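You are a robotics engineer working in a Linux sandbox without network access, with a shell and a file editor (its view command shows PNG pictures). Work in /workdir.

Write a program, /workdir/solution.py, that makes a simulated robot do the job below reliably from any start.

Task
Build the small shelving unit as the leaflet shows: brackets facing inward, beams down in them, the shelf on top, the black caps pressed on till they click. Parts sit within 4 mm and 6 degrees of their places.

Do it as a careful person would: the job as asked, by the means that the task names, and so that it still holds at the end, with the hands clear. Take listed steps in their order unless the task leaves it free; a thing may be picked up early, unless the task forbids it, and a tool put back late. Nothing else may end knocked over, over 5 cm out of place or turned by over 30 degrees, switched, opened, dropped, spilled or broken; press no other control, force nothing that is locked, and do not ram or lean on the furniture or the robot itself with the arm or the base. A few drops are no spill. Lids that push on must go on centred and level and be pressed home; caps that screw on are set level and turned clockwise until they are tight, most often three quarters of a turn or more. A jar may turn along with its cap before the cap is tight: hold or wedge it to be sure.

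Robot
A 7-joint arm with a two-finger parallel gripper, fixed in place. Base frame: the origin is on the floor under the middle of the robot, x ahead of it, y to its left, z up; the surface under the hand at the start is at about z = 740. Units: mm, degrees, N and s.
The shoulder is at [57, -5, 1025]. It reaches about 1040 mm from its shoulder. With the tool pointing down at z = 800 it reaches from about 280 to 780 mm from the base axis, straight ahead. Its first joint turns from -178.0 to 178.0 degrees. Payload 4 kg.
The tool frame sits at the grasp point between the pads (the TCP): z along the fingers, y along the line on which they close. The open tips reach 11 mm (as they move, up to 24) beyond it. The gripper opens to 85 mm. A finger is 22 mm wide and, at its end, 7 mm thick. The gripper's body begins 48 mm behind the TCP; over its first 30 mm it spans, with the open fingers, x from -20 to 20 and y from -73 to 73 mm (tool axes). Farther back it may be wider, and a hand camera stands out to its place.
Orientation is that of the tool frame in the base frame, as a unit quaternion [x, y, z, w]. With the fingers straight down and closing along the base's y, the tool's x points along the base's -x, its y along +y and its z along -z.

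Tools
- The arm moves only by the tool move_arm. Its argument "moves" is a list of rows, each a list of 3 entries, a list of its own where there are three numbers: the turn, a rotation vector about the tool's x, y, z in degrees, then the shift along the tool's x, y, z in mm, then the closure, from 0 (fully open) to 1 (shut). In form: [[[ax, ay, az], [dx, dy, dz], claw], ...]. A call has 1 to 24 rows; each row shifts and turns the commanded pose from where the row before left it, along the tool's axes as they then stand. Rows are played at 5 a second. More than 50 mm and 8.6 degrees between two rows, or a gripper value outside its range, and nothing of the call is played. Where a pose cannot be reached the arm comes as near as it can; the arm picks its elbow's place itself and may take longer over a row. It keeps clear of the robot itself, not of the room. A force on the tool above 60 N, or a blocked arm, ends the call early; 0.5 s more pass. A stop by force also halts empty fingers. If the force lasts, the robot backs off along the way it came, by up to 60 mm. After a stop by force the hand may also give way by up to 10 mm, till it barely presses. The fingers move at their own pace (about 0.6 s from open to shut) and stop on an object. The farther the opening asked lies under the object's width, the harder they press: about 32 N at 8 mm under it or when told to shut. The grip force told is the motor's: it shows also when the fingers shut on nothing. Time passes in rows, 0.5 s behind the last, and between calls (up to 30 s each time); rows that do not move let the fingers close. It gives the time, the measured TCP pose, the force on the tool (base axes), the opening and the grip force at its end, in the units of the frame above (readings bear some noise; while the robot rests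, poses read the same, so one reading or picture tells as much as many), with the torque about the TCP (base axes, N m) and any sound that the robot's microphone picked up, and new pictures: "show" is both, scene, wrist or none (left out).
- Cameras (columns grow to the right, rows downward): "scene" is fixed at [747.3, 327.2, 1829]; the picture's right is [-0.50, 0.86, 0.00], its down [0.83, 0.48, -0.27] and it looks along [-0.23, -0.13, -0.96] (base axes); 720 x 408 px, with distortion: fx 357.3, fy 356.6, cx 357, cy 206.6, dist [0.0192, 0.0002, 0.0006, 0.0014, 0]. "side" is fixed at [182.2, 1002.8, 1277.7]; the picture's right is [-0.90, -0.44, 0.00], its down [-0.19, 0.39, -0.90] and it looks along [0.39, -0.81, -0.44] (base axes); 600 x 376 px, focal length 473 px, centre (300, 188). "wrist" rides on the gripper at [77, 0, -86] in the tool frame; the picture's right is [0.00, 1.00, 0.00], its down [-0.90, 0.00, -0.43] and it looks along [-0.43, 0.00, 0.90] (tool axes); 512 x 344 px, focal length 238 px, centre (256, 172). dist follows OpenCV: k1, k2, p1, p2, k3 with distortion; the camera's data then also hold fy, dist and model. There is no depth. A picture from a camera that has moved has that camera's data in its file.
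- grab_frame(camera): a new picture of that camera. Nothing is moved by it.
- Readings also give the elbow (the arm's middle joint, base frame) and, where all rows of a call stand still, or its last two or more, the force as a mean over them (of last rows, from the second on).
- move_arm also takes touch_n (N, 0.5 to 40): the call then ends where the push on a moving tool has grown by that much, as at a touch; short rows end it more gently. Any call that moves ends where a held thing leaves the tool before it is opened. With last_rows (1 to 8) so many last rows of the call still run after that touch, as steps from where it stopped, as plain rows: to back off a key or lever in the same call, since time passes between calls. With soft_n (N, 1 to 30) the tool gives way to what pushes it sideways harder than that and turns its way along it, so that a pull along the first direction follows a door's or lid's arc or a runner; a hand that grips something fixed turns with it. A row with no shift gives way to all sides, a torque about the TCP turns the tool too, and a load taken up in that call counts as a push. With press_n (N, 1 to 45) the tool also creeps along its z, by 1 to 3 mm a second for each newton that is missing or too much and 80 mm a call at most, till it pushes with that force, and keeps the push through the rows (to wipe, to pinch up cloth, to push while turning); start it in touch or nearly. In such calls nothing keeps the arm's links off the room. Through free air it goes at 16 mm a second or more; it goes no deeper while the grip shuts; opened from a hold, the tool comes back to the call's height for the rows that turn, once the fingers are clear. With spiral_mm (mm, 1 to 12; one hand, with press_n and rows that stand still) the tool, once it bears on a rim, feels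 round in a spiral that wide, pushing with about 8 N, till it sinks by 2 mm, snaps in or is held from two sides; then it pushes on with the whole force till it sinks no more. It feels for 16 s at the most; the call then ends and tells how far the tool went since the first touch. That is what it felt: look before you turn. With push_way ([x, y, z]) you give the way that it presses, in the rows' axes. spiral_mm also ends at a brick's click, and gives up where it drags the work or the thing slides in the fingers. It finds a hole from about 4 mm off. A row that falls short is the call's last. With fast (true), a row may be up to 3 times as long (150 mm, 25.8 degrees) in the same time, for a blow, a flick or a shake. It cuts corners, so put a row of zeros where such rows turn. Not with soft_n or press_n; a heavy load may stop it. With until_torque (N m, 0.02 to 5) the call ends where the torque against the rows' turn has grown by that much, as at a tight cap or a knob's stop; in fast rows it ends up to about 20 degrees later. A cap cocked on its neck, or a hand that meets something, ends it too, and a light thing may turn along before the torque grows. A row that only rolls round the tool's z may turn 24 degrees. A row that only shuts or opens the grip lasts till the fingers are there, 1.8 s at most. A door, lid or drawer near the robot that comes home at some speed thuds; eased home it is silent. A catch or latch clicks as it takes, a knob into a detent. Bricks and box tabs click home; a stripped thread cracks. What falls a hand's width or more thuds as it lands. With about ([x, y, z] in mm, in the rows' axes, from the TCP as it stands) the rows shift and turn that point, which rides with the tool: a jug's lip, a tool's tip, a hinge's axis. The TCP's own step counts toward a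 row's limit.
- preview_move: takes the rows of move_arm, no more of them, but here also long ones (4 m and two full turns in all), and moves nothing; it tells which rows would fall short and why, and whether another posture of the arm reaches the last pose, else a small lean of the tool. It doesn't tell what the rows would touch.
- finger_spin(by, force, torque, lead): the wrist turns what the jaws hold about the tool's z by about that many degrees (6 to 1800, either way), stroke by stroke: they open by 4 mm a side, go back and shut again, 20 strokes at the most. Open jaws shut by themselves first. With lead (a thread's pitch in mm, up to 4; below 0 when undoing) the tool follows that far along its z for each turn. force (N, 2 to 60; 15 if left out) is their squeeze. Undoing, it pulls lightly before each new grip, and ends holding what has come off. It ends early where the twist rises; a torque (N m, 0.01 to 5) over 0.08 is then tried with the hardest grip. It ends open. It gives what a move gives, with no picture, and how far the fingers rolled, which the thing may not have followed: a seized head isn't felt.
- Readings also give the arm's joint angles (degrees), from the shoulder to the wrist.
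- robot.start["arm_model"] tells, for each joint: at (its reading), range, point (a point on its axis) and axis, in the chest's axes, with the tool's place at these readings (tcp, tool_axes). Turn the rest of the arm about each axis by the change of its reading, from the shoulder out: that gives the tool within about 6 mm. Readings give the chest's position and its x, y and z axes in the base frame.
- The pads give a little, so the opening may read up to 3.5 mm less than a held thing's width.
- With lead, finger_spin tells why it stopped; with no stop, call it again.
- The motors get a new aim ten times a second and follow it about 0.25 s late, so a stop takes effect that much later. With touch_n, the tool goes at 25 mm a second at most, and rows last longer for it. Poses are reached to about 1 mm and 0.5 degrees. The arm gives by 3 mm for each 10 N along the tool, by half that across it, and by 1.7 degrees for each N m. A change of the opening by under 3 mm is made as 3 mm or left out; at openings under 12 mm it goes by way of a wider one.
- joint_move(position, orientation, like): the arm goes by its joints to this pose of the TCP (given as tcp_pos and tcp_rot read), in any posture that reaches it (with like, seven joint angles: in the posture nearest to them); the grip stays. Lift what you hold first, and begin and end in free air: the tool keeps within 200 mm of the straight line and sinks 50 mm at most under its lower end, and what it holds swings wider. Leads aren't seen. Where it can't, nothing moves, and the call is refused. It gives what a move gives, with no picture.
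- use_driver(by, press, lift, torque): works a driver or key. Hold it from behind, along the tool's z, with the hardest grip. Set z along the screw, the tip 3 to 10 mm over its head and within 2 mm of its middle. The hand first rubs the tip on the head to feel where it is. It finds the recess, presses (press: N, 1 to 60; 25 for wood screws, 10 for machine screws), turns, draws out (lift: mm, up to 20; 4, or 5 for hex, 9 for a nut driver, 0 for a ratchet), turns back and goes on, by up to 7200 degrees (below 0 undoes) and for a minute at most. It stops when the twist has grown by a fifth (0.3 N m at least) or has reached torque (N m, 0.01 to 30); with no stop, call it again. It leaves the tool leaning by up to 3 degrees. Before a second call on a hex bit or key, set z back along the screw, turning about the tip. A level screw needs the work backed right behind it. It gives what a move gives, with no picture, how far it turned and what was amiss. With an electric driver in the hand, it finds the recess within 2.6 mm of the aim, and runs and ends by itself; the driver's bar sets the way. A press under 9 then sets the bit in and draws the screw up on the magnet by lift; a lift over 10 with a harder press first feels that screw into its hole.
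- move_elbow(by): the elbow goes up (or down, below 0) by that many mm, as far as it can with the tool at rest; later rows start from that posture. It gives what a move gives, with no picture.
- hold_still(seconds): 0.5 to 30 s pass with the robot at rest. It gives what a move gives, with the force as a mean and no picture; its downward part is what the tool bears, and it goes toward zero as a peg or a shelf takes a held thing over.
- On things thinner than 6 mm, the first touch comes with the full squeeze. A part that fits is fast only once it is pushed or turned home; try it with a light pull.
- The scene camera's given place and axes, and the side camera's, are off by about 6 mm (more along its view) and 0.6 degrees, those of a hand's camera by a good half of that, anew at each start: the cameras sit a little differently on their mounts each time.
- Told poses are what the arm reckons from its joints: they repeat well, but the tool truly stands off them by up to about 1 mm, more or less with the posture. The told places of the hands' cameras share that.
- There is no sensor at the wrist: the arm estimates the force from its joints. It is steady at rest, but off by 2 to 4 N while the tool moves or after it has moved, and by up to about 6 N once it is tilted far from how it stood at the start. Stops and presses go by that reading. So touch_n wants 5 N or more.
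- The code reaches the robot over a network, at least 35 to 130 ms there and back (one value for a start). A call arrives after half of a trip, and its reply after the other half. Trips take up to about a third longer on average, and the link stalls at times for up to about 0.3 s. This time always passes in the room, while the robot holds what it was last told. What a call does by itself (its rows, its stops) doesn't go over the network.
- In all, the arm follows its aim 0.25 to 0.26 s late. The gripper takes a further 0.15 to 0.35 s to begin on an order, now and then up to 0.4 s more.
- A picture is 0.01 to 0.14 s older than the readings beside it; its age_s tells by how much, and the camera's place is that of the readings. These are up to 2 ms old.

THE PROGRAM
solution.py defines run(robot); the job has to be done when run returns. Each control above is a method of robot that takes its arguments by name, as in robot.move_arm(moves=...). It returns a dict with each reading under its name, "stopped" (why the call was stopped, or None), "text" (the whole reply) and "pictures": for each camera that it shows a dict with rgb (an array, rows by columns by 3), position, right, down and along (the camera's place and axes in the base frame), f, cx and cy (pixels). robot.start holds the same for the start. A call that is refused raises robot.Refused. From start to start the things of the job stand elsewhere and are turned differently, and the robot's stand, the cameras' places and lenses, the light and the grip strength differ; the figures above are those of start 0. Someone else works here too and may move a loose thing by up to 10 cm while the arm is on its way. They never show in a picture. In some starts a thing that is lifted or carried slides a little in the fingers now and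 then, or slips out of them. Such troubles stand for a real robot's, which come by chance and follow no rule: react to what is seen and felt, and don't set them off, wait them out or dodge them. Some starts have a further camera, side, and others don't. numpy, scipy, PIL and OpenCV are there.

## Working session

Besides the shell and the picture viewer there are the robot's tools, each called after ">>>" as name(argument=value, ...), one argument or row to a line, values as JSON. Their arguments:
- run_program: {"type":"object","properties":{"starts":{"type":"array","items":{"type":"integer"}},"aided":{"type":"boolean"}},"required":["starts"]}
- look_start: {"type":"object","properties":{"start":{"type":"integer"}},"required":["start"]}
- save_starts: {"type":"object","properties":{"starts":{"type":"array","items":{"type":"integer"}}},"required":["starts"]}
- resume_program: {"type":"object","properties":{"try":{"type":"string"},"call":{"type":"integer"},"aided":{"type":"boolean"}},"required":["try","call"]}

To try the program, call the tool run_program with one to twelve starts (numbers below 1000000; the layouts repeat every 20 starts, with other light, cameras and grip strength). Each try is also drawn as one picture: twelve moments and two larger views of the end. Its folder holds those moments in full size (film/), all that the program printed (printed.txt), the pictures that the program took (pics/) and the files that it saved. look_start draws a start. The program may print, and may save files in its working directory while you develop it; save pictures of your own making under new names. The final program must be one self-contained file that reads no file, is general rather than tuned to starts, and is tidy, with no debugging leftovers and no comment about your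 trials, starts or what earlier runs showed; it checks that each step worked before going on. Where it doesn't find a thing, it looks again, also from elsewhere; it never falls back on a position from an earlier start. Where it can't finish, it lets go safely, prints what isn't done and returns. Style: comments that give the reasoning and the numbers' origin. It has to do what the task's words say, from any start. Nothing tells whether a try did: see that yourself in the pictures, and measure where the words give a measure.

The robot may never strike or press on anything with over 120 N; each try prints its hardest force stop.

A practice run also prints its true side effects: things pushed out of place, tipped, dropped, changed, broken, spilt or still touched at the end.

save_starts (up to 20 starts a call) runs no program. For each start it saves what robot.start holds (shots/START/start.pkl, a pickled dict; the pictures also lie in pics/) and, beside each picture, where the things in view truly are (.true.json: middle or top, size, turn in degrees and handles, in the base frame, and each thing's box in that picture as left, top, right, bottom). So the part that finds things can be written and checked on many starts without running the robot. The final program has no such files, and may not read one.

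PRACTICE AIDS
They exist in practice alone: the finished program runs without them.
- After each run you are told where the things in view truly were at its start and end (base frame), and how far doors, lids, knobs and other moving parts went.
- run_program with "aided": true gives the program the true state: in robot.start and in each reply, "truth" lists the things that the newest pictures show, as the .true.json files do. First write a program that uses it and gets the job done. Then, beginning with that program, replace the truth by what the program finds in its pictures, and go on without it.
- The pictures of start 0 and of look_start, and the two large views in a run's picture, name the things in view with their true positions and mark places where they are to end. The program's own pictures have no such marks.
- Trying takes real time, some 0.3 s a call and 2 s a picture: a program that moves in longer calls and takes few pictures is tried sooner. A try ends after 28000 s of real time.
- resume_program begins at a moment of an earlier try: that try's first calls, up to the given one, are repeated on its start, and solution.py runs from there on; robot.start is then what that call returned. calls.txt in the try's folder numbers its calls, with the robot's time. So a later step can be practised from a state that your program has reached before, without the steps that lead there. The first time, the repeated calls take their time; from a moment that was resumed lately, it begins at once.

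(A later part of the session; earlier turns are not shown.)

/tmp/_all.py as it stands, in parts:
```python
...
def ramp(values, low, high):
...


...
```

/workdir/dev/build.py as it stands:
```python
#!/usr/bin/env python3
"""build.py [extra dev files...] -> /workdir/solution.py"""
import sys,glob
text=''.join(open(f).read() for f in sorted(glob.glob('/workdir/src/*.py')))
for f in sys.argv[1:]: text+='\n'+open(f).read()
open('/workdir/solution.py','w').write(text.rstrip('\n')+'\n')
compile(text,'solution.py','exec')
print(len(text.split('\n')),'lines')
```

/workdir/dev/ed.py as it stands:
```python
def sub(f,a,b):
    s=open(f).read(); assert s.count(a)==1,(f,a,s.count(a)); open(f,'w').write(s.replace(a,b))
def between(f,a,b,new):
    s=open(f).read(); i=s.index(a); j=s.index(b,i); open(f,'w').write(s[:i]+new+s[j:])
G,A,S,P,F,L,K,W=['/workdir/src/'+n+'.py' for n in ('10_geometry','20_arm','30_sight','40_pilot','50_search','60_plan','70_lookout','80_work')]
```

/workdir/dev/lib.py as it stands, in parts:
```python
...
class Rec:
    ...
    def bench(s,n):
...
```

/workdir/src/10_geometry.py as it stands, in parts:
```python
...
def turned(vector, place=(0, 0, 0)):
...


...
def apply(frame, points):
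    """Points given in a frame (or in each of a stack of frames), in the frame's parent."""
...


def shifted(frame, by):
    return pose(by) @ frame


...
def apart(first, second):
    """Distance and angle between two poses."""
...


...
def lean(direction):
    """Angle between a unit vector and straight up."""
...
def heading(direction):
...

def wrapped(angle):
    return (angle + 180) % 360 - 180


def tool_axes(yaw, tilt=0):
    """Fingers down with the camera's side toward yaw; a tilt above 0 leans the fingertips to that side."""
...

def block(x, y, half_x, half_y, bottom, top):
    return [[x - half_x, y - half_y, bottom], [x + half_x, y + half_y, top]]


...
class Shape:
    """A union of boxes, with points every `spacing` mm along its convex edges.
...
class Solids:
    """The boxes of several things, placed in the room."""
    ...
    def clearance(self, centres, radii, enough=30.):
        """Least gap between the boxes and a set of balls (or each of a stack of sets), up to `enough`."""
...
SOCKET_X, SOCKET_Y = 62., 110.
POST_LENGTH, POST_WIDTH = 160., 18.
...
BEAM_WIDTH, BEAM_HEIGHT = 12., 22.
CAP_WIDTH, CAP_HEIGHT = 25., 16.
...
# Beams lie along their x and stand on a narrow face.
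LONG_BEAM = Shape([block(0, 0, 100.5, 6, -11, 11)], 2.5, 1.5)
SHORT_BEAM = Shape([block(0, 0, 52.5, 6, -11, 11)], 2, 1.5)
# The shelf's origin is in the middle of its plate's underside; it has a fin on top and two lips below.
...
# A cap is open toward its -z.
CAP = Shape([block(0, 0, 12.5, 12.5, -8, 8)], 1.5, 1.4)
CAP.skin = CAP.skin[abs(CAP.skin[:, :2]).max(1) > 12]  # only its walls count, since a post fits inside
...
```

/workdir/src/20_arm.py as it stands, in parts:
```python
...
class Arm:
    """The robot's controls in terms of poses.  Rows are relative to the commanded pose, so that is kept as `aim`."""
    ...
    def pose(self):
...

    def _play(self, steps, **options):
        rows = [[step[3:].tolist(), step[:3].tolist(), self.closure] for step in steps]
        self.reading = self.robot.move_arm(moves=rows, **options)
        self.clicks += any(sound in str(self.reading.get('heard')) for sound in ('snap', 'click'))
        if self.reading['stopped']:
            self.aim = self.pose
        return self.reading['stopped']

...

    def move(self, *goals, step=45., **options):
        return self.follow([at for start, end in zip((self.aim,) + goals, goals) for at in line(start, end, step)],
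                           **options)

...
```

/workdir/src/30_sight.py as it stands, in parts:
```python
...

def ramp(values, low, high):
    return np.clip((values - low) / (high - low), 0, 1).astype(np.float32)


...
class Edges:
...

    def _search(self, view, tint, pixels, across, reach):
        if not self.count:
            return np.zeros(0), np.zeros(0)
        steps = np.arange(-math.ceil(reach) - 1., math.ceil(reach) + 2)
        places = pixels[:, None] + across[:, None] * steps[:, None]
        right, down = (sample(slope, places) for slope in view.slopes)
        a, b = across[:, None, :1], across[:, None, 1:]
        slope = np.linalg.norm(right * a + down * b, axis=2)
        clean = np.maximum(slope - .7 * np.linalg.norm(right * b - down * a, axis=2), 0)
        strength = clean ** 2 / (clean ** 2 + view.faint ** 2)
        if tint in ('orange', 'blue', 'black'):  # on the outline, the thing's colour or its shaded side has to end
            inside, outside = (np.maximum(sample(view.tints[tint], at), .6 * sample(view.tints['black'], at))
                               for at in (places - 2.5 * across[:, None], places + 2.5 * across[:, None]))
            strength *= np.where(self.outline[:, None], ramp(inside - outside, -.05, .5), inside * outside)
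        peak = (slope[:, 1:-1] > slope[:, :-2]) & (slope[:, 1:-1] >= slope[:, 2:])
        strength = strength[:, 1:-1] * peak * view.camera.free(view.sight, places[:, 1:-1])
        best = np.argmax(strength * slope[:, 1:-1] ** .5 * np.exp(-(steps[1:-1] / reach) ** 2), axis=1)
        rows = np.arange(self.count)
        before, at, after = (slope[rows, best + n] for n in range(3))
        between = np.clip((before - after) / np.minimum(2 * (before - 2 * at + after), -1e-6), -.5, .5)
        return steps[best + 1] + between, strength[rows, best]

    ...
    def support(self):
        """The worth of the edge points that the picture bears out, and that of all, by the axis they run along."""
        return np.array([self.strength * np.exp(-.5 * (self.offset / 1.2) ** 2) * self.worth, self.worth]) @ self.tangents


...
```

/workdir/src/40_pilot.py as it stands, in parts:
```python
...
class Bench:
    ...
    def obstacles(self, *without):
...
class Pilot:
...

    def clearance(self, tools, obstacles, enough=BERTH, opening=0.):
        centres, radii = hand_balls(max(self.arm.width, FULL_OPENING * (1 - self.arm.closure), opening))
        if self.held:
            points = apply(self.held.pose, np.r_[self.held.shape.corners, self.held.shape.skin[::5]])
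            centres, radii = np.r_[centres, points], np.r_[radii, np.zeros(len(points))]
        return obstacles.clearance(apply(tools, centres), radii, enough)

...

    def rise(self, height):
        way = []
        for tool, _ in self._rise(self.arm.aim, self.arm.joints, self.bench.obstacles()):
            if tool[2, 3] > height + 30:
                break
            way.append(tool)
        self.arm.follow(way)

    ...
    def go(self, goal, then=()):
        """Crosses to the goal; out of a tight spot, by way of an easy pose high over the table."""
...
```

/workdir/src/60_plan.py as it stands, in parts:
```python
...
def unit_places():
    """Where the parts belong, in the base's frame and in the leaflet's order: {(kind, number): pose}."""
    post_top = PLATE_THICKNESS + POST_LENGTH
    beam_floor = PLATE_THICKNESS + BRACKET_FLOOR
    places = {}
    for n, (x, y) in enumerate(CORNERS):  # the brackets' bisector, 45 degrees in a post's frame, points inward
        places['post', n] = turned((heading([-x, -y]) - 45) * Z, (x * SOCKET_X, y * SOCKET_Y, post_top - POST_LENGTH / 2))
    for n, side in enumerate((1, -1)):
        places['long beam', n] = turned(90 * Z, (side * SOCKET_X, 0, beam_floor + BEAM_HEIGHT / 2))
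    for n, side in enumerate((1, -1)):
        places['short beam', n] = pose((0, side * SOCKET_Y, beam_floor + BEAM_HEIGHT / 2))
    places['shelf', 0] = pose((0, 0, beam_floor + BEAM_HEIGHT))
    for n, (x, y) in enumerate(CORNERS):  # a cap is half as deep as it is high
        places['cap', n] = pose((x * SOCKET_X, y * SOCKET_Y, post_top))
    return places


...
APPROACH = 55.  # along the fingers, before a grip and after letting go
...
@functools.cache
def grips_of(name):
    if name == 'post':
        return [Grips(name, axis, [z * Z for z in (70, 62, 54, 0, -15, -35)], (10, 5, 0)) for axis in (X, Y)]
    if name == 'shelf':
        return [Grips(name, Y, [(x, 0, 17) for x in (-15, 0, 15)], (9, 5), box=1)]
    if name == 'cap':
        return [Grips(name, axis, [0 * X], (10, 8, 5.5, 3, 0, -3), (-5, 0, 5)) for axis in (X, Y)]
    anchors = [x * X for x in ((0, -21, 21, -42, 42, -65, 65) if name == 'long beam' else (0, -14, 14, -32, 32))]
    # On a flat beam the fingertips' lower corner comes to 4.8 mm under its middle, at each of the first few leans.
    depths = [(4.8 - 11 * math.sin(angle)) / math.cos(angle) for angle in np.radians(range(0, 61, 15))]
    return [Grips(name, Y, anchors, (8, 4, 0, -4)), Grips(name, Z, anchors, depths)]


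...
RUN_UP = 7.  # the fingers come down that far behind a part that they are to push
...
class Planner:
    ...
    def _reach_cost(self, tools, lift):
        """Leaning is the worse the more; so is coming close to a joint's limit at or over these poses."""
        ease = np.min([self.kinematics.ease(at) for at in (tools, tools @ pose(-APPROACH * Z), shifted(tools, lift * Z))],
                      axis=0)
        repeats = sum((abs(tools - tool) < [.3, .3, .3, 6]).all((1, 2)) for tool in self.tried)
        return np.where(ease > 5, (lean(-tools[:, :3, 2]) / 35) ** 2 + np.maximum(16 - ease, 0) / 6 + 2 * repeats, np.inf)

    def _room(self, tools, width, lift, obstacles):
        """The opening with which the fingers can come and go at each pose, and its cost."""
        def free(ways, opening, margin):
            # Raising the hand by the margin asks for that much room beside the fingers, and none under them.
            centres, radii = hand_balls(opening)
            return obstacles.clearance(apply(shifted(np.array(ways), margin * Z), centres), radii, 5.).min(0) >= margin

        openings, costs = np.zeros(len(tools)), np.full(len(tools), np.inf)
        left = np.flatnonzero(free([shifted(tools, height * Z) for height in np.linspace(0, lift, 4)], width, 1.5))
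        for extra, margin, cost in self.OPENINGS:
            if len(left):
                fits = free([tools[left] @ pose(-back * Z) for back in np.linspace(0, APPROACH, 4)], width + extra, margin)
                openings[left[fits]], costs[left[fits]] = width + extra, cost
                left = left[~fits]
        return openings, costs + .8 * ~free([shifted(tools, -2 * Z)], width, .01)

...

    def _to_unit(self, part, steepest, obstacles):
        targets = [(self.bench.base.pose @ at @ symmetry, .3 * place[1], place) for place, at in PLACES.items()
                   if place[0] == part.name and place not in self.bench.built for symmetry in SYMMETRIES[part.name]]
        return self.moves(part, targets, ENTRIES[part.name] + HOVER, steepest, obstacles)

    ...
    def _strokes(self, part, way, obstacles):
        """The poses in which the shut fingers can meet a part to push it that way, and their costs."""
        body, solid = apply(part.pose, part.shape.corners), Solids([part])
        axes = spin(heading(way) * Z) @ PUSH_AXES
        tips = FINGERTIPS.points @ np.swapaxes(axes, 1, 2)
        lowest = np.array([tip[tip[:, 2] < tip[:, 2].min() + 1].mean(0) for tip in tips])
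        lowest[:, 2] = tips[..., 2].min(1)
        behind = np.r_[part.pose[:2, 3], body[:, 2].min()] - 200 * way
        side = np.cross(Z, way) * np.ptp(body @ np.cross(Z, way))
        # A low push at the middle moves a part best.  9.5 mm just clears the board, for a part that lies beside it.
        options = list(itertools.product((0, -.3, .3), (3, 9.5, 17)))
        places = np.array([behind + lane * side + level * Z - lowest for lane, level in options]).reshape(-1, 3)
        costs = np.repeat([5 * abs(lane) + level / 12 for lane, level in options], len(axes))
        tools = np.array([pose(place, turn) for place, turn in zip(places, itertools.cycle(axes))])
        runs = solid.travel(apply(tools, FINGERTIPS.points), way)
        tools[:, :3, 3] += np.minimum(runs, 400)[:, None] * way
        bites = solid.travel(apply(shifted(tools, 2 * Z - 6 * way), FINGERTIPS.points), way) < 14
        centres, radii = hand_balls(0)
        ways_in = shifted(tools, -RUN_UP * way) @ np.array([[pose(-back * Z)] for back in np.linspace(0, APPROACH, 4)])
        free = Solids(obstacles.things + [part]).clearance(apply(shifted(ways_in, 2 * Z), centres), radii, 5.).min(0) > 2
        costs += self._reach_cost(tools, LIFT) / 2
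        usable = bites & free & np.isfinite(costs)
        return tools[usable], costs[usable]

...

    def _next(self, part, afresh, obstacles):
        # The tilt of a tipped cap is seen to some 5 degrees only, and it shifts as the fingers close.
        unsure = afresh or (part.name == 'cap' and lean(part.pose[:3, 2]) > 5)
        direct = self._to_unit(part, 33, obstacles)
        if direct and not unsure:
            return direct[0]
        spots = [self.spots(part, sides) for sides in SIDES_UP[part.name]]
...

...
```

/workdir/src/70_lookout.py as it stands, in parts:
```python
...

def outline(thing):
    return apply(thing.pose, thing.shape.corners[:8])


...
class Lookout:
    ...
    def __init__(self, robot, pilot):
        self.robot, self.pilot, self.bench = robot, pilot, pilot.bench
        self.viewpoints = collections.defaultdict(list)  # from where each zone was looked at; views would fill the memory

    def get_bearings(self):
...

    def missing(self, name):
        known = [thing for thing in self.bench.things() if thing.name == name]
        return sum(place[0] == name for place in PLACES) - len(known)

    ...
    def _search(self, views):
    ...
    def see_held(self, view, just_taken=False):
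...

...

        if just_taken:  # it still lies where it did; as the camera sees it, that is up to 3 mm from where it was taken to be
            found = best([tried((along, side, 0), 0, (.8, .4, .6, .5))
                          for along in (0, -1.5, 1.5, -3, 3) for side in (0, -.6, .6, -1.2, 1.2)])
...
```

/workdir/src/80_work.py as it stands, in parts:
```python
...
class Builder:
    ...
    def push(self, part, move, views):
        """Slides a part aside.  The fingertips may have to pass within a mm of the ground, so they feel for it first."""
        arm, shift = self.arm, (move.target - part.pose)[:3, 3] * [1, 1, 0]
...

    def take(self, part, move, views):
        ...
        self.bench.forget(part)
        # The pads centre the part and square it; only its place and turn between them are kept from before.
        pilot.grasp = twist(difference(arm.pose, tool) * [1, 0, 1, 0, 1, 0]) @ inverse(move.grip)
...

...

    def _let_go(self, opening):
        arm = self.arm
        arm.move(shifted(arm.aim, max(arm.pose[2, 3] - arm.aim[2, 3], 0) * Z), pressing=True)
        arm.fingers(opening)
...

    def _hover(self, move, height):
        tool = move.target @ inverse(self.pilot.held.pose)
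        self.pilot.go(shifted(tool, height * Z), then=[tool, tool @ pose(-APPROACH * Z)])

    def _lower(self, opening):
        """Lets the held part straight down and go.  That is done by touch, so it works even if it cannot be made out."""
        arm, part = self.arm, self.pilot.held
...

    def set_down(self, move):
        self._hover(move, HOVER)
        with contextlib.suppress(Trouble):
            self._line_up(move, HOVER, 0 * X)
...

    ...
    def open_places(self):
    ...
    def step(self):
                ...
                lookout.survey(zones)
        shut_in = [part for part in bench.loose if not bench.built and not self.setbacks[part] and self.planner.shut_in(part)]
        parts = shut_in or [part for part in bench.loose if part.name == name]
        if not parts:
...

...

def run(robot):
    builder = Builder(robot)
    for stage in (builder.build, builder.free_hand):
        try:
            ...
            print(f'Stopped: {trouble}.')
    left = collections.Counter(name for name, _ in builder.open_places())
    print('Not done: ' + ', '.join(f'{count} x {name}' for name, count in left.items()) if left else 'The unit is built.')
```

```bash
cd /workdir && cat > dev/e18.py <<'E'
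from ed import *
sub(G,'''def wrapped(angle):
    return (angle + 180) % 360 - 180


''','')
sub(G,"LONG_BEAM = Shape([block(0, 0, 100.5, 6, -11, 11)], 2.5, 1.5)","LONG_BEAM = Shape([block(0, 0, 100.5, BEAM_WIDTH / 2, -BEAM_HEIGHT / 2, BEAM_HEIGHT / 2)], 2.5, 1.5)")
sub(G,"SHORT_BEAM = Shape([block(0, 0, 52.5, 6, -11, 11)], 2, 1.5)","SHORT_BEAM = Shape([block(0, 0, 52.5, BEAM_WIDTH / 2, -BEAM_HEIGHT / 2, BEAM_HEIGHT / 2)], 2, 1.5)")
sub(G,"CAP = Shape([block(0, 0, 12.5, 12.5, -8, 8)], 1.5, 1.4)","CAP = Shape([block(0, 0, CAP_WIDTH / 2, CAP_WIDTH / 2, -CAP_HEIGHT / 2, CAP_HEIGHT / 2)], 1.5, 1.4)")
sub(G,'''def shifted(frame, by):
''','''def shifted(frame, by):
    """The pose moved along the room's axes."""
''')
sub(G,'''def block(x, y, half_x, half_y, bottom, top):
''','''def block(x, y, half_x, half_y, bottom, top):
    """A box, as its lowest and its highest corner."""
''')
sub(A,'''    def _play(self, steps, **options):
''','''    def _play(self, steps, **options):
        """Plays steps of [shift, rotation vector] in one call, and tells why that was stopped, if it was."""
''')
sub(A,'''    def move(self, *goals, step=45., **options):
''','''    def move(self, *goals, step=45., **options):
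        """Follows straight lines from goal to goal; `step`, the length of a row, sets the speed."""
''')
sub(S,'''def ramp(values, low, high):
''','''def ramp(values, low, high):
    """0 up to `low`, 1 from `high` on, and linear between."""
''')
sub(S,'''    def _search(self, view, tint, pixels, across, reach):
''','''    def _search(self, view, tint, pixels, across, reach):
        """Scans across each edge point: the offset in pixels and the strength (0 to 1) of the best edge there."""
''')
sub(S,'''        return np.array([self.strength * np.exp(-.5 * (self.offset / 1.2) ** 2) * self.worth, self.worth]) @ self.tangents
''','''        borne_out = self.strength * np.exp(-.5 * (self.offset / 1.2) ** 2)
        return np.array([borne_out * self.worth, self.worth]) @ self.tangents
''')
sub(P,'''    def clearance(self, tools, obstacles, enough=BERTH, opening=0.):
''','''    def clearance(self, tools, obstacles, enough=BERTH, opening=0.):
        """The least gap between the obstacles and the hand, with what it holds, at each of these poses."""
''')
sub(P,'''    def rise(self, height):
''','''    def rise(self, height):
        """Takes the hand up to about that height, or as far as the way is free."""
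''')
sub(L,'''        places['post', n] = turned((heading([-x, -y]) - 45) * Z, (x * SOCKET_X, y * SOCKET_Y, post_top - POST_LENGTH / 2))
''','''        middle = x * SOCKET_X, y * SOCKET_Y, post_top - POST_LENGTH / 2
        places['post', n] = turned((heading([-x, -y]) - 45) * Z, middle)
''')
sub(L,'''def grips_of(name):
''','''def grips_of(name):
    """The sets of grips for a kind of part: posts over and under their brackets, the shelf by its fin."""
''')
sub(L,'''        ease = np.min([self.kinematics.ease(at) for at in (tools, tools @ pose(-APPROACH * Z), shifted(tools, lift * Z))],
                      axis=0)
''','''        stops = tools, tools @ pose(-APPROACH * Z), shifted(tools, lift * Z)
        ease = np.min([self.kinematics.ease(stop) for stop in stops], axis=0)
''')
sub(L,'''        return np.where(ease > 5, (lean(-tools[:, :3, 2]) / 35) ** 2 + np.maximum(16 - ease, 0) / 6 + 2 * repeats, np.inf)
''','''        costs = (lean(-tools[:, :3, 2]) / 35) ** 2 + np.maximum(16 - ease, 0) / 6 + 2 * repeats
        return np.where(ease > 5, costs, np.inf)
''')
sub(L,'''                fits = free([tools[left] @ pose(-back * Z) for back in np.linspace(0, APPROACH, 4)], width + extra, margin)
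''','''                ways_in = [tools[left] @ pose(-back * Z) for back in np.linspace(0, APPROACH, 4)]
                fits = free(ways_in, width + extra, margin)
''')
sub(L,'''        ways_in = shifted(tools, -RUN_UP * way) @ np.array([[pose(-back * Z)] for back in np.linspace(0, APPROACH, 4)])
        free = Solids(obstacles.things + [part]).clearance(apply(shifted(ways_in, 2 * Z), centres), radii, 5.).min(0) > 2
''','''        backs = np.array([[pose(-back * Z)] for back in np.linspace(0, APPROACH, 4)])
        ways_in = shifted(tools, 2 * Z - RUN_UP * way) @ backs
        free = Solids(obstacles.things + [part]).clearance(apply(ways_in, centres), radii, 5.).min(0) > 2
''')
sub(L,'''    def _to_unit(self, part, steepest, obstacles):
''','''    def _to_unit(self, part, steepest, obstacles):
        """Moves to the open places of the part's kind, with the hand leaning by less than `steepest` there."""
''')
sub(L,'''    def _next(self, part, afresh, obstacles):
''','''    def _next(self, part, afresh, obstacles):
        """In order of liking: straight in, to a better spot, in with the hand leaning far, or a push."""
''')
sub(K,'''        self.viewpoints = collections.defaultdict(list)  # from where each zone was looked at; views would fill the memory
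''','''        self.viewpoints = collections.defaultdict(list)  # from where each zone has been looked at
''')
sub(K,'''def outline(thing):
''','''def outline(thing):
    """The corners of a thing's main box, in the room."""
''')
sub(K,'''    def missing(self, name):
''','''    def missing(self, name):
        """How many parts of this kind are not accounted for."""
''')
sub(K,'''        if just_taken:  # it still lies where it did; as the camera sees it, that is up to 3 mm from where it was taken to be
''','''        if just_taken:  # it still lies where it did, which this view may show up to 3 mm from where it was thought
''')
sub(W,'''        # The pads centre''','''        # The pads centre''')
sub(W,'''    def _let_go(self, opening):
''','''    def _let_go(self, opening):
        """Takes the pressure off, opens the fingers and backs away along them."""
''')
sub(W,'''    def _hover(self, move, height):
''','''    def _hover(self, move, height):
        """Carries the held part to that height over its target."""
''')
sub(W,'''    def set_down(self, move):
''','''    def set_down(self, move):
        """Puts the held part down on a free spot."""
''')
sub(W,'''        """Slides a part aside.  The fingertips may have to pass within a mm of the ground, so they feel for it first."""''','''        """Slides a part aside.  The fingertips may have to skim the ground, so they feel for it first."""''')
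sub(W,'''        """Lets the held part straight down and go.  That is done by touch, so it works even if it cannot be made out."""''','''        """Lets the held part straight down and go; by touch, so that it works even if the part cannot be made out."""''')
sub(W,'''        shut_in = [part for part in bench.loose if not bench.built and not self.setbacks[part] and self.planner.shut_in(part)]
''','''        # Before anything is built, parts that the unit would shut in are moved into the open.
        shut_in = [part for part in bench.loose
                   if not bench.built and not self.setbacks[part] and self.planner.shut_in(part)]
''')
sub(W,'''def run(robot):
''','''def run(robot):
    """Builds the unit, ends with the hand empty and clear of it, and prints what is not done."""
''')
sub(W,'''    left = collections.Counter(name for name, _ in builder.open_places())
    print('Not done: ' + ', '.join(f'{count} x {name}' for name, count in left.items()) if left else 'The unit is built.')''','''    left = collections.Counter(name for name, _ in builder.open_places())
    if left:
        print('Not done: ' + ', '.join(f'{count} x {name}' for name, count in left.items()))
    else:
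        print('The unit is built.')
''')
E
cd dev && python3 e18.py && cd .. && python3 dev/build.py && awk 'length>120{print FILENAME": "FNR": "length}' src/*; grep -n "wrapped" dev/*.py | grep -v "^dev/e" | head
cat > dev/t_back.py <<'E'
def run(robot):
    np.set_printoptions(precision=1,suppress=True)
    arm=Arm(robot); print(robot.start['text'][:900])
    start=pose([129.6,217.5,873.1],Rotation.from_quat([-0.21,0.77,-0.42,0.44]).as_matrix())
    goal=pose([98.34,221.95,884.23],Rotation.from_quat([0.79,0.06,0.61,-0.05]).as_matrix())
    try: arm.move(goal)
    except Trouble as e: print('T',type(e),e)
    print(arm.pose[:3,3],arm.joints,apart(arm.pose,arm.aim),apart(arm.pose,start))
    try: arm.move(shifted(arm.aim,[60,0,100]))
    except Trouble as e: print('T',type(e),e)
    print(arm.pose[:3,3],arm.joints,apart(arm.pose,arm.aim))
E
python3 dev/build.py dev/t_back.py
```

```text
2036 lines
2048 lines
```

>>> resume_program(
  try="022_start42",
  call=648,
)

```text
start 42: the program ran to its end; ended at 1125 s after 3 calls; force stops 0; side effects: none; picture: runs/023_start42/film.png
truly, at the start (base frame, mm): shelving post middle [514.0, -136.0, 829.0], turned -90.0 degrees; shelving post middle [514.0, -192.0, 829.0], turned -90.0 degrees; shelving post middle [514.0, -248.0, 829.0], turned -90.0 degrees; shelving post middle [514.0, -304.0, 829.0], turned -90.0 degrees; long beam middle [438.0, -215.0, 760.0], turned -90.0 degrees; long beam middle [391.0, -215.0, 760.0], turned -90.0 degrees; short beam middle [314.0, -328.0, 760.0], turned 144.0 degrees; short beam middle [547.0, -44.0, 760.0], turned -123.0 degrees; steel shelf middle [463.0, 330.0, 776.0], turned -90.0 degrees; post cap middle [302.0, 473.0, 753.0], turned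 30.0 degrees; post cap middle [305.0, 396.0, 757.0], turned 179.0 degrees; post cap middle [317.0, 243.0, 757.0], turned 96.0 degrees; post cap middle [261.0, 261.0, 753.0], turned 45.0 degrees; shelving base middle [413.0, 60.0, 766.0], turned -90.0 degrees; shelving kit board middle [413.0, 60.0, 751.0], turned -90.0 degrees
truly, at the end (base frame, mm): shelving post middle [470.0, 164.0, 837.0], turned -180.0 degrees; shelving post middle [357.0, 165.0, 837.0], turned -90.0 degrees; shelving post middle [470.0, -45.0, 837.0], turned 90.0 degrees; shelving post middle [357.0, -45.0, 837.0], turned 0.0 degrees; long beam middle [352.0, 60.0, 872.0], turned -90.0 degrees; long beam middle [475.0, 60.0, 872.0], turned -90.0 degrees; short beam middle [413.0, -50.0, 872.0], turned 0.0 degrees; short beam middle [413.0, 170.0, 872.0], turned 0.0 degrees; steel shelf middle [414.0, 60.0, 896.0], turned 90.0 degrees; post cap middle [351.0, 258.0, 757.0], turned -75.0 degrees; post cap middle [475.0, -50.0, 917.0], turned -90.0 degrees; post cap middle [475.0, 170.0, 917.0], turned -90.0 degrees; post cap middle [351.0, 170.0, 917.0], turned -90.0 degrees; shelving base middle [413.0, 60.0, 766.0], turned -90.0 degrees; shelving kit board middle [413.0, 60.0, 751.0], turned -90.0 degrees
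t: 1120.8
tcp_pos: [129.3, 217.8, 873.4]
tcp_rot: [-0.209, 0.768, -0.422, 0.434]
wrist_force: [0.1, -1.6, -1.7]
moment: [-0.03, 0.16, 0.21]
gripper_width: 85.3
grip_force: 0.0
joint angles: [95.6, 61.9, -32.4, 112.2, 42.1, 100.4, 44.5]
elbow: [30.0, 367.9, 1226.0]
joints allow a turn about the tool's z of: [70.0, -150.0]
chest position: [-0.1, 0.0, 1024.8]
chest axes: [[1.0, 0.0, 0.0], [0.0, 1.0, 0.0], [0.0, 0.0, 1.0]]
T <class '<run_path>.NoWay'> the arm fell short
[126.5 218.9 874.2] [102.6  60.8 -23.9 111.9  40.2  97.3  56.4] (np.float64(1.3104121225003122), np.float64(0.20643433035655512)) (np.float64(3.574912586343903), np.float64(8.168397352793425))
[187.5 218.3 974.8] [ 93.1  44.9 -25.9 118.3  43.7 103.3  66.5] (np.float64(0.8049866211357232), np.float64(0.20643433035655512))
```

```bash
cd /workdir && python3 dev/build.py dev/rec.py && cd dev && (timeout 560 python3 mc.py 'range(1000,1060)' > /tmp/mc_a.txt 2>&1 & timeout 560 python3 mc.py 'range(1060,1120)' > /tmp/mc_b.txt 2>&1; wait); cat /tmp/mc_a.txt /tmp/mc_b.txt | grep -c "^ok"; cat /tmp/mc_a.txt /tmp/mc_b.txt | grep -v "^ok" | cut -c1-200;  cat /tmp/mc_a.txt /tmp/mc_b.txt | grep "^ok.*\(!\|HIT\|short \[\)" | cut -c1-200
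```

```text
2140 lines
78
BAD 1006 short beam built6 x413 [-1 10 14] yaw51 up[ 0. -1.  0.] | !no grip on the short b 10s
BAD 1012 cap built9 x613 [151 -38   8] yaw-179 up[-0.9 -0.2 -0.4] | push20/0>0 push20/19>19 push19/0>0 !no grip on the cap can 59s
BAD 1031 cap built11 x613 [114 -51   8] yaw165 up[0. 0. 1.] | !no grip on the cap can 10s
BAD 1039 short beam built6 x513 [ -1 -53  19] yaw-27 up[0. 0. 1.] | !no grip on the short b 9s
bad 4 of 60
BAD 1080 short beam built7 x513 [ -2 -67  19] yaw13 up[ 0.  0. -1.] | push20/59>59 push20/72>72 push19/72>72 !no viewpoint 116s
ok  1002 short beam built7 x413 [ -34 -212   11] yaw40 up[-0.1 -1.  -0.2] | move/57>29 !no free way move/29>59 in/0>0 43s
ok  1071 cap built9 x613 [122 176  12] yaw0 up[-1.  0.  0.] | push20/20>20 push20/19>19 HIT -4 ['go', '_cross', '_swing_over', 'follow', '_play'] move/0>0 move/44>45 in/0>0 45s
```

>>> run_program(
  starts=[42,303,304,305,306,308,309,320],
  aided=true,
)

```text
start 42: the program ran to its end; ended at 1406 s after 802 calls; force stops 0; side effects: none; picture: runs/024_start42/film.png
truly, at the start (base frame, mm): shelving post middle [514.0, -136.0, 829.0], turned -90.0 degrees; shelving post middle [514.0, -192.0, 829.0], turned -90.0 degrees; shelving post middle [514.0, -248.0, 829.0], turned -90.0 degrees; shelving post middle [514.0, -304.0, 829.0], turned -90.0 degrees; long beam middle [438.0, -215.0, 760.0], turned -90.0 degrees; long beam middle [391.0, -215.0, 760.0], turned -90.0 degrees; short beam middle [314.0, -328.0, 760.0], turned 144.0 degrees; short beam middle [547.0, -44.0, 760.0], turned -123.0 degrees; steel shelf middle [463.0, 330.0, 776.0], turned -90.0 degrees; post cap middle [302.0, 473.0, 753.0], turned 30.0 degrees; post cap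 middle [305.0, 396.0, 757.0], turned 179.0 degrees; post cap middle [317.0, 243.0, 757.0], turned 96.0 degrees; post cap middle [261.0, 261.0, 753.0], turned 45.0 degrees; shelving base middle [413.0, 60.0, 766.0], turned -90.0 degrees; shelving kit board middle [413.0, 60.0, 751.0], turned -90.0 degrees
truly, at the end (base frame, mm): shelving post middle [470.0, 165.0, 837.0], turned 180.0 degrees; shelving post middle [357.0, 165.0, 837.0], turned -90.0 degrees; shelving post middle [469.0, -44.0, 837.0], turned 90.0 degrees; shelving post middle [356.0, -44.0, 837.0], turned 0.0 degrees; long beam middle [475.0, 60.0, 872.0], turned 90.0 degrees; long beam middle [351.0, 60.0, 872.0], turned 90.0 degrees; short beam middle [413.0, -50.0, 872.0], turned 180.0 degrees; short beam middle [413.0, 170.0, 872.0], turned 0.0 degrees; steel shelf middle [414.0, 59.0, 896.0], turned 90.0 degrees; post cap middle [351.0, -50.0, 917.0], turned -90.0 degrees; post cap middle [475.0, -50.0, 917.0], turned 0.0 degrees; post cap middle [475.0, 170.0, 917.0], turned -90.0 degrees; post cap middle [351.0, 170.0, 917.0], turned 90.0 degrees; shelving base middle [413.0, 60.0, 766.0], turned -90.0 degrees; shelving kit board middle [413.0, 60.0, 751.0], turned -90.0 degrees
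Trying anew: stopped in row 5: the held thing left the tool.
Trying anew: the held thing left the tool.
The unit is built.

start 303: the program ran to its end; ended at 1212 s after 691 calls; force stops 0; side effects: none; picture: runs/024_start303/film.png
truly, at the start (base frame, mm): shelving post middle [614.0, -136.0, 829.0], turned -90.0 degrees; shelving post middle [614.0, -192.0, 829.0], turned -90.0 degrees; shelving post middle [614.0, -248.0, 829.0], turned -90.0 degrees; shelving post middle [614.0, -304.0, 829.0], turned -90.0 degrees; long beam middle [538.0, -215.0, 760.0], turned -90.0 degrees; long beam middle [491.0, -215.0, 760.0], turned -90.0 degrees; short beam middle [406.0, -228.0, 760.0], turned -169.0 degrees; short beam middle [358.0, -9.0, 746.0], turned 91.0 degrees; steel shelf middle [563.0, 330.0, 776.0], turned -90.0 degrees; post cap middle [574.0, 489.0, 748.0], turned -51.0 degrees; post cap middle [460.0, 412.0, 757.0], turned 71.0 degrees; post cap middle [404.0, 223.0, 757.0], turned 95.0 degrees; post cap middle [641.0, 169.0, 757.0], turned 70.0 degrees; shelving base middle [513.0, 60.0, 766.0], turned -90.0 degrees; shelving kit board middle [513.0, 60.0, 751.0], turned -90.0 degrees; shelving leaflet middle [828.0, 273.0, 873.0], turned -73.0 degrees
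truly, at the end (base frame, mm): shelving post middle [570.0, 164.0, 837.0], turned 180.0 degrees; shelving post middle [457.0, 165.0, 837.0], turned -90.0 degrees; shelving post middle [569.0, -45.0, 837.0], turned 90.0 degrees; shelving post middle [457.0, -44.0, 837.0], turned 0.0 degrees; long beam middle [452.0, 60.0, 872.0], turned -90.0 degrees; long beam middle [575.0, 60.0, 872.0], turned -90.0 degrees; short beam middle [513.0, -50.0, 872.0], turned 180.0 degrees; short beam middle [513.0, 170.0, 872.0], turned 0.0 degrees; steel shelf middle [514.0, 60.0, 896.0], turned 90.0 degrees; post cap middle [575.0, -50.0, 917.0], turned -90.0 degrees; post cap middle [451.0, 170.0, 917.0], turned -90.0 degrees; post cap middle [575.0, 170.0, 917.0], turned 0.0 degrees; post cap middle [452.0, -50.0, 917.0], turned 0.0 degrees; shelving base middle [513.0, 60.0, 766.0], turned -90.0 degrees; shelving kit board middle [513.0, 60.0, 751.0], turned -90.0 degrees
The unit is built.

start 304: the program ran to its end; ended at 1230 s after 724 calls; force stops 0; side effects: none; picture: runs/024_start304/film.png
truly, at the start (base frame, mm): shelving post middle [663.0, -86.0, 829.0], turned -90.0 degrees; shelving post middle [663.0, -142.0, 829.0], turned -90.0 degrees; shelving post middle [663.0, -198.0, 829.0], turned -90.0 degrees; shelving post middle [663.0, -254.0, 829.0], turned -90.0 degrees; long beam middle [588.0, -165.0, 760.0], turned -90.0 degrees; long beam middle [477.0, -231.0, 760.0], turned -152.0 degrees; short beam middle [481.0, -76.0, 760.0], turned 70.0 degrees; short beam middle [405.0, -29.0, 746.0], turned -89.0 degrees; steel shelf middle [613.0, 380.0, 776.0], turned -90.0 degrees; post cap middle [447.0, 523.0, 753.0],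 turned -169.0 degrees; post cap middle [444.0, 402.0, 757.0], turned -22.0 degrees; post cap middle [478.0, 354.0, 757.0], turned -98.0 degrees; post cap middle [699.0, 149.0, 757.0], turned -95.0 degrees; shelving base middle [563.0, 110.0, 766.0], turned -90.0 degrees; shelving kit board middle [563.0, 110.0, 751.0], turned -90.0 degrees
truly, at the end (base frame, mm): shelving post middle [619.0, 215.0, 837.0], turned -180.0 degrees; shelving post middle [506.0, 214.0, 837.0], turned -90.0 degrees; shelving post middle [620.0, 5.0, 837.0], turned 90.0 degrees; shelving post middle [507.0, 6.0, 837.0], turned 0.0 degrees; long beam middle [625.0, 110.0, 872.0], turned -90.0 degrees; long beam middle [502.0, 110.0, 872.0], turned 90.0 degrees; short beam middle [563.0, 220.0, 872.0], turned 0.0 degrees; short beam middle [564.0, 0.0, 872.0], turned 180.0 degrees; steel shelf middle [564.0, 110.0, 896.0], turned 90.0 degrees; post cap middle [625.0, 0.0, 917.0], turned 180.0 degrees; post cap middle [501.0, 220.0, 917.0], turned -90.0 degrees; post cap middle [625.0, 220.0, 917.0], turned -90.0 degrees; post cap middle [502.0, 1.0, 917.0], turned 0.0 degrees; shelving base middle [563.0, 110.0, 766.0], turned -90.0 degrees; shelving kit board middle [563.0, 110.0, 751.0], turned -90.0 degrees
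The unit is built.

start 305: the program ran to its end; ended at 1362 s after 780 calls; force stops 0; side effects: none; picture: runs/024_start305/film.png
truly, at the start (base frame, mm): shelving post middle [664.0, -185.0, 829.0], turned -90.0 degrees; shelving post middle [664.0, -241.0, 829.0], turned -90.0 degrees; shelving post middle [664.0, -297.0, 829.0], turned -90.0 degrees; shelving post middle [664.0, -353.0, 829.0], turned -90.0 degrees; long beam middle [588.0, -265.0, 760.0], turned -90.0 degrees; long beam middle [541.0, -265.0, 760.0], turned -90.0 degrees; short beam middle [495.0, -265.0, 760.0], turned -90.0 degrees; short beam middle [687.0, -138.0, 760.0], turned 178.0 degrees; steel shelf middle [613.0, 280.0, 776.0], turned -90.0 degrees; post cap middle [448.0, 396.0, 757.0], turned 42.0 degrees; post cap middle [545.0, 422.0, 753.0], turned 124.0 degrees; post cap middle [467.0, 190.0, 757.0], turned 0.0 degrees; post cap middle [682.0, -17.0, 757.0], turned 16.0 degrees; shelving base middle [563.0, 10.0, 766.0], turned -90.0 degrees; shelving kit board middle [563.0, 10.0, 751.0], turned -90.0 degrees
truly, at the end (base frame, mm): shelving post middle [620.0, 115.0, 837.0], turned -180.0 degrees; shelving post middle [507.0, 115.0, 837.0], turned -90.0 degrees; shelving post middle [620.0, -94.0, 837.0], turned 90.0 degrees; shelving post middle [506.0, -94.0, 837.0], turned 0.0 degrees; long beam middle [625.0, 10.0, 872.0], turned -90.0 degrees; long beam middle [501.0, 10.0, 872.0], turned -90.0 degrees; short beam middle [563.0, -100.0, 872.0], turned 0.0 degrees; short beam middle [563.0, 120.0, 872.0], turned -180.0 degrees; steel shelf middle [563.0, 10.0, 896.0], turned 90.0 degrees; post cap middle [501.0, 120.0, 917.0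], turned 90.0 degrees; post cap middle [625.0, -99.0, 917.0], turned 90.0 degrees; post cap middle [625.0, 120.0, 917.0], turned -90.0 degrees; post cap middle [501.0, -100.0, 917.0], turned -180.0 degrees; shelving base middle [563.0, 10.0, 766.0], turned -90.0 degrees; shelving kit board middle [563.0, 10.0, 751.0], turned -90.0 degrees
Trying anew: stopped in row 4: the held thing left the tool.
Trying anew: the shelf does not go in.
The unit is built.

start 306: the program ran to its end; ended at 1656 s after 990 calls; force stops 0; side effects: none; picture: runs/024_start306/film.png
truly, at the start (base frame, mm): shelving post middle [514.0, -235.0, 829.0], turned -90.0 degrees; shelving post middle [514.0, -291.0, 829.0], turned -90.0 degrees; shelving post middle [514.0, -347.0, 829.0], turned -90.0 degrees; shelving post middle [514.0, -403.0, 829.0], turned -90.0 degrees; long beam middle [438.0, -315.0, 760.0], turned -90.0 degrees; long beam middle [391.0, -315.0, 760.0], turned -90.0 degrees; short beam middle [345.0, -315.0, 760.0], turned -90.0 degrees; short beam middle [264.0, -185.0, 758.0], turned -54.0 degrees; steel shelf middle [463.0, 230.0, 776.0], turned -90.0 degrees; post cap middle [395.0, 393.0, 748.0], turned -21.0 degrees; post cap middle [343.0, 359.0, 757.0], turned -81.0 degrees; post cap middle [268.0, 83.0, 756.0], turned 52.0 degrees; post cap middle [282.0, -97.0, 757.0], turned -4.0 degrees; shelving base middle [413.0, -40.0, 766.0], turned -90.0 degrees; shelving kit board middle [413.0, -40.0, 751.0], turned -90.0 degrees
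truly, at the end (base frame, mm): shelving post middle [470.0, 64.0, 837.0], turned -180.0 degrees; shelving post middle [357.0, 64.0, 837.0], turned -90.0 degrees; shelving post middle [470.0, -144.0, 837.0], turned 90.0 degrees; shelving post middle [356.0, -145.0, 837.0], turned 0.0 degrees; long beam middle [475.0, -40.0, 872.0], turned 90.0 degrees; long beam middle [351.0, -40.0, 872.0], turned -90.0 degrees; short beam middle [413.0, -150.0, 872.0], turned 0.0 degrees; short beam middle [413.0, 70.0, 872.0], turned 0.0 degrees; steel shelf middle [413.0, -39.0, 896.0], turned 90.0 degrees; post cap middle [475.0, -150.0, 917.0], turned 90.0 degrees; post cap middle [351.0, 70.0, 917.0], turned 0.0 degrees; post cap middle [475.0, 70.0, 917.0], turned -180.0 degrees; post cap middle [350.0, -150.0, 917.0], turned -90.0 degrees; shelving base middle [413.0, -40.0, 766.0], turned -90.0 degrees; shelving kit board middle [413.0, -40.0, 751.0], turned -90.0 degrees
Trying anew: stopped in row 4: the held thing left the tool.
Trying anew: stopped in row 5: the held thing left the tool.
Trying anew: the held thing left the tool.
The unit is built.

start 308: the program ran to its end; ended at 1300 s after 756 calls; force stops 0; side effects: none; picture: runs/024_start308/film.png
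truly, at the start (base frame, mm): shelving post middle [714.0, -135.0, 829.0], turned -90.0 degrees; shelving post middle [714.0, -191.0, 829.0], turned -90.0 degrees; shelving post middle [714.0, -247.0, 829.0], turned -90.0 degrees; shelving post middle [714.0, -303.0, 829.0], turned -90.0 degrees; long beam middle [638.0, -215.0, 760.0], turned -90.0 degrees; long beam middle [591.0, -215.0, 760.0], turned -90.0 degrees; short beam middle [545.0, -215.0, 760.0], turned -90.0 degrees; short beam middle [470.0, -202.0, 760.0], turned -14.0 degrees; steel shelf middle [663.0, 330.0, 776.0], turned -90.0 degrees; post cap middle [586.0, 470.0, 754.0], turned -119.0 degrees; post cap middle [514.0, 371.0, 757.0], turned -58.0 degrees; post cap middle [465.0, 279.0, 754.0], turned 51.0 degrees; post cap middle [502.0, 217.0, 757.0], turned -178.0 degrees; shelving base middle [613.0, 60.0, 766.0], turned -90.0 degrees; shelving kit board middle [613.0, 60.0, 751.0], turned -90.0 degrees
truly, at the end (base frame, mm): shelving post middle [670.0, 165.0, 837.0], turned -180.0 degrees; shelving post middle [557.0, 165.0, 837.0], turned -90.0 degrees; shelving post middle [670.0, -44.0, 837.0], turned 90.0 degrees; shelving post middle [557.0, -44.0, 837.0], turned 0.0 degrees; long beam middle [552.0, 60.0, 872.0], turned -90.0 degrees; long beam middle [675.0, 60.0, 872.0], turned -90.0 degrees; short beam middle [613.0, 171.0, 872.0], turned 180.0 degrees; short beam middle [614.0, -50.0, 872.0], turned 0.0 degrees; steel shelf middle [614.0, 60.0, 896.0], turned 90.0 degrees; post cap middle [551.0, -50.0, 917.0], turned -180.0 degrees; post cap middle [675.0, -49.0, 917.0], turned 90.0 degrees; post cap middle [551.0, 170.0, 917.0], turned -179.0 degrees; post cap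 middle [675.0, 170.0, 917.0], turned -180.0 degrees; shelving base middle [613.0, 60.0, 766.0], turned -90.0 degrees; shelving kit board middle [613.0, 60.0, 751.0], turned -90.0 degrees
truly, parts that move: gift box right side turns from 90 (shut) to 0 (open) degrees: 0 at the start, 0 to 0 on the way, 0 at the end; gift box right front ear turns from 90 (shut) to 0 (open) degrees: -0 at the start, -0 to -0 on the way, -0 at the end
Trying anew: the held thing left the tool.
The unit is built.

start 309: the program ran to its end; ended at 1834 s after 1072 calls; force stops 0; side effects: none; picture: runs/024_start309/film.png
truly, at the start (base frame, mm): shelving post middle [564.0, -85.0, 829.0], turned -90.0 degrees; shelving post middle [564.0, -141.0, 829.0], turned -90.0 degrees; shelving post middle [564.0, -197.0, 829.0], turned -90.0 degrees; shelving post middle [564.0, -253.0, 829.0], turned -90.0 degrees; long beam middle [488.0, -165.0, 760.0], turned -90.0 degrees; long beam middle [309.0, -85.0, 746.0], turned 91.0 degrees; short beam middle [588.0, 3.0, 760.0], turned -105.0 degrees; short beam middle [326.0, -252.0, 760.0], turned 127.0 degrees; steel shelf middle [513.0, 380.0, 776.0], turned -90.0 degrees; post cap middle [476.0, 545.0, 748.0], turned 4.0 degrees; post cap middle [346.0, 356.0, 757.0], turned 135.0 degrees; post cap middle [387.0, 300.0, 757.0], turned 13.0 degrees; post cap middle [578.0, 239.0, 757.0], turned -96.0 degrees; shelving base middle [463.0, 110.0, 766.0], turned -90.0 degrees; shelving kit board middle [463.0, 110.0, 751.0], turned -90.0 degrees
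truly, at the end (base frame, mm): shelving post middle [520.0, 215.0, 837.0], turned -180.0 degrees; shelving post middle [406.0, 215.0, 837.0], turned -90.0 degrees; shelving post middle [520.0, 6.0, 837.0], turned 90.0 degrees; shelving post middle [406.0, 6.0, 837.0], turned 0.0 degrees; long beam middle [525.0, 110.0, 872.0], turned -90.0 degrees; long beam middle [401.0, 110.0, 872.0], turned 90.0 degrees; short beam middle [463.0, 220.0, 872.0], turned -180.0 degrees; short beam middle [463.0, 1.0, 872.0], turned 0.0 degrees; steel shelf middle [463.0, 110.0, 896.0], turned 90.0 degrees; post cap middle [525.0, 0.0, 917.0], turned -180.0 degrees; post cap middle [401.0, 220.0, 917.0], turned 0.0 degrees; post cap middle [525.0, 220.0, 917.0], turned 0.0 degrees; post cap middle [401.0, 1.0, 917.0], turned -90.0 degrees; shelving base middle [463.0, 110.0, 766.0], turned -90.0 degrees; shelving kit board middle [463.0, 110.0, 751.0], turned -90.0 degrees
truly, parts that move: gift box right side turns from 90 (shut) to 0 (open) degrees: 0 at the start, 0 to 0 on the way, 0 at the end; gift box right lid wing turns from 90 (shut) to 0 (open) degrees: 0 at the start, 0 to 0 on the way, 0 at the end; gift box right back ear turns from 90 (shut) to 0 (open) degrees: 0 at the start, 0 to 0 on the way, 0 at the end
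Trying anew: no free way.
Trying anew: stopped in row 4: the held thing left the tool.
Trying anew: the held thing left the tool.
Trying anew: stopped in row 16: the held thing left the tool.
Trying anew: the cap does not go in.
The unit is built.

start 320: the program ran to its end; ended at 1969 s after 1073 calls; force stops 0; side effects: none; picture: runs/024_start320/film.png
truly, at the start (base frame, mm): shelving post middle [614.0, -86.0, 829.0], turned -90.0 degrees; shelving post middle [614.0, -142.0, 829.0], turned -90.0 degrees; shelving post middle [614.0, -198.0, 829.0], turned -90.0 degrees; shelving post middle [614.0, -254.0, 829.0], turned -90.0 degrees; long beam middle [676.0, 18.0, 746.0], turned -92.0 degrees; long beam middle [491.0, -165.0, 760.0], turned -90.0 degrees; short beam middle [445.0, -165.0, 760.0], turned -90.0 degrees; short beam middle [399.0, -165.0, 760.0], turned -90.0 degrees; steel shelf middle [563.0, 380.0, 776.0], turned -90.0 degrees; post cap middle [548.0, 543.0, 748.0], turned -152.0 degrees; post cap middle [449.0, 397.0, 757.0], turned 165.0 degrees; post cap middle [363.0, 93.0, 753.0], turned -97.0 degrees; post cap middle [391.0, 363.0, 757.0], turned 32.0 degrees; shelving base middle [513.0, 110.0, 766.0], turned -90.0 degrees; shelving kit board middle [513.0, 110.0, 751.0], turned -90.0 degrees
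truly, at the end (base frame, mm): shelving post middle [570.0, 215.0, 837.0], turned 180.0 degrees; shelving post middle [456.0, 214.0, 837.0], turned -90.0 degrees; shelving post middle [570.0, 6.0, 837.0], turned 90.0 degrees; shelving post middle [457.0, 5.0, 837.0], turned -1.0 degrees; long beam middle [451.0, 110.0, 872.0], turned -90.0 degrees; long beam middle [575.0, 110.0, 872.0], turned -90.0 degrees; short beam middle [513.0, 220.0, 872.0], turned 0.0 degrees; short beam middle [513.0, 0.0, 872.0], turned 0.0 degrees; steel shelf middle [513.0, 109.0, 896.0], turned -90.0 degrees; post cap middle [575.0, 0.0, 917.0], turned 180.0 degrees; post cap middle [451.0, 220.0, 917.0], turned 0.0 degrees; post cap middle [451.0, 0.0, 917.0], turned 179.0 degrees; post cap middle [575.0, 220.0, 917.0], turned 90.0 degrees; shelving base middle [513.0, 110.0, 766.0], turned -90.0 degrees; shelving kit board middle [513.0, 110.0, 751.0], turned -90.0 degrees
Trying anew: the long beam has moved.
Trying anew: stopped in row 8: the held thing left the tool.
Trying anew: stopped in row 6: the held thing left the tool.
Trying anew: stopped in row 10: the held thing left the tool.
Trying anew: stopped in row 1: the held thing left the tool.
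The unit is built.
```

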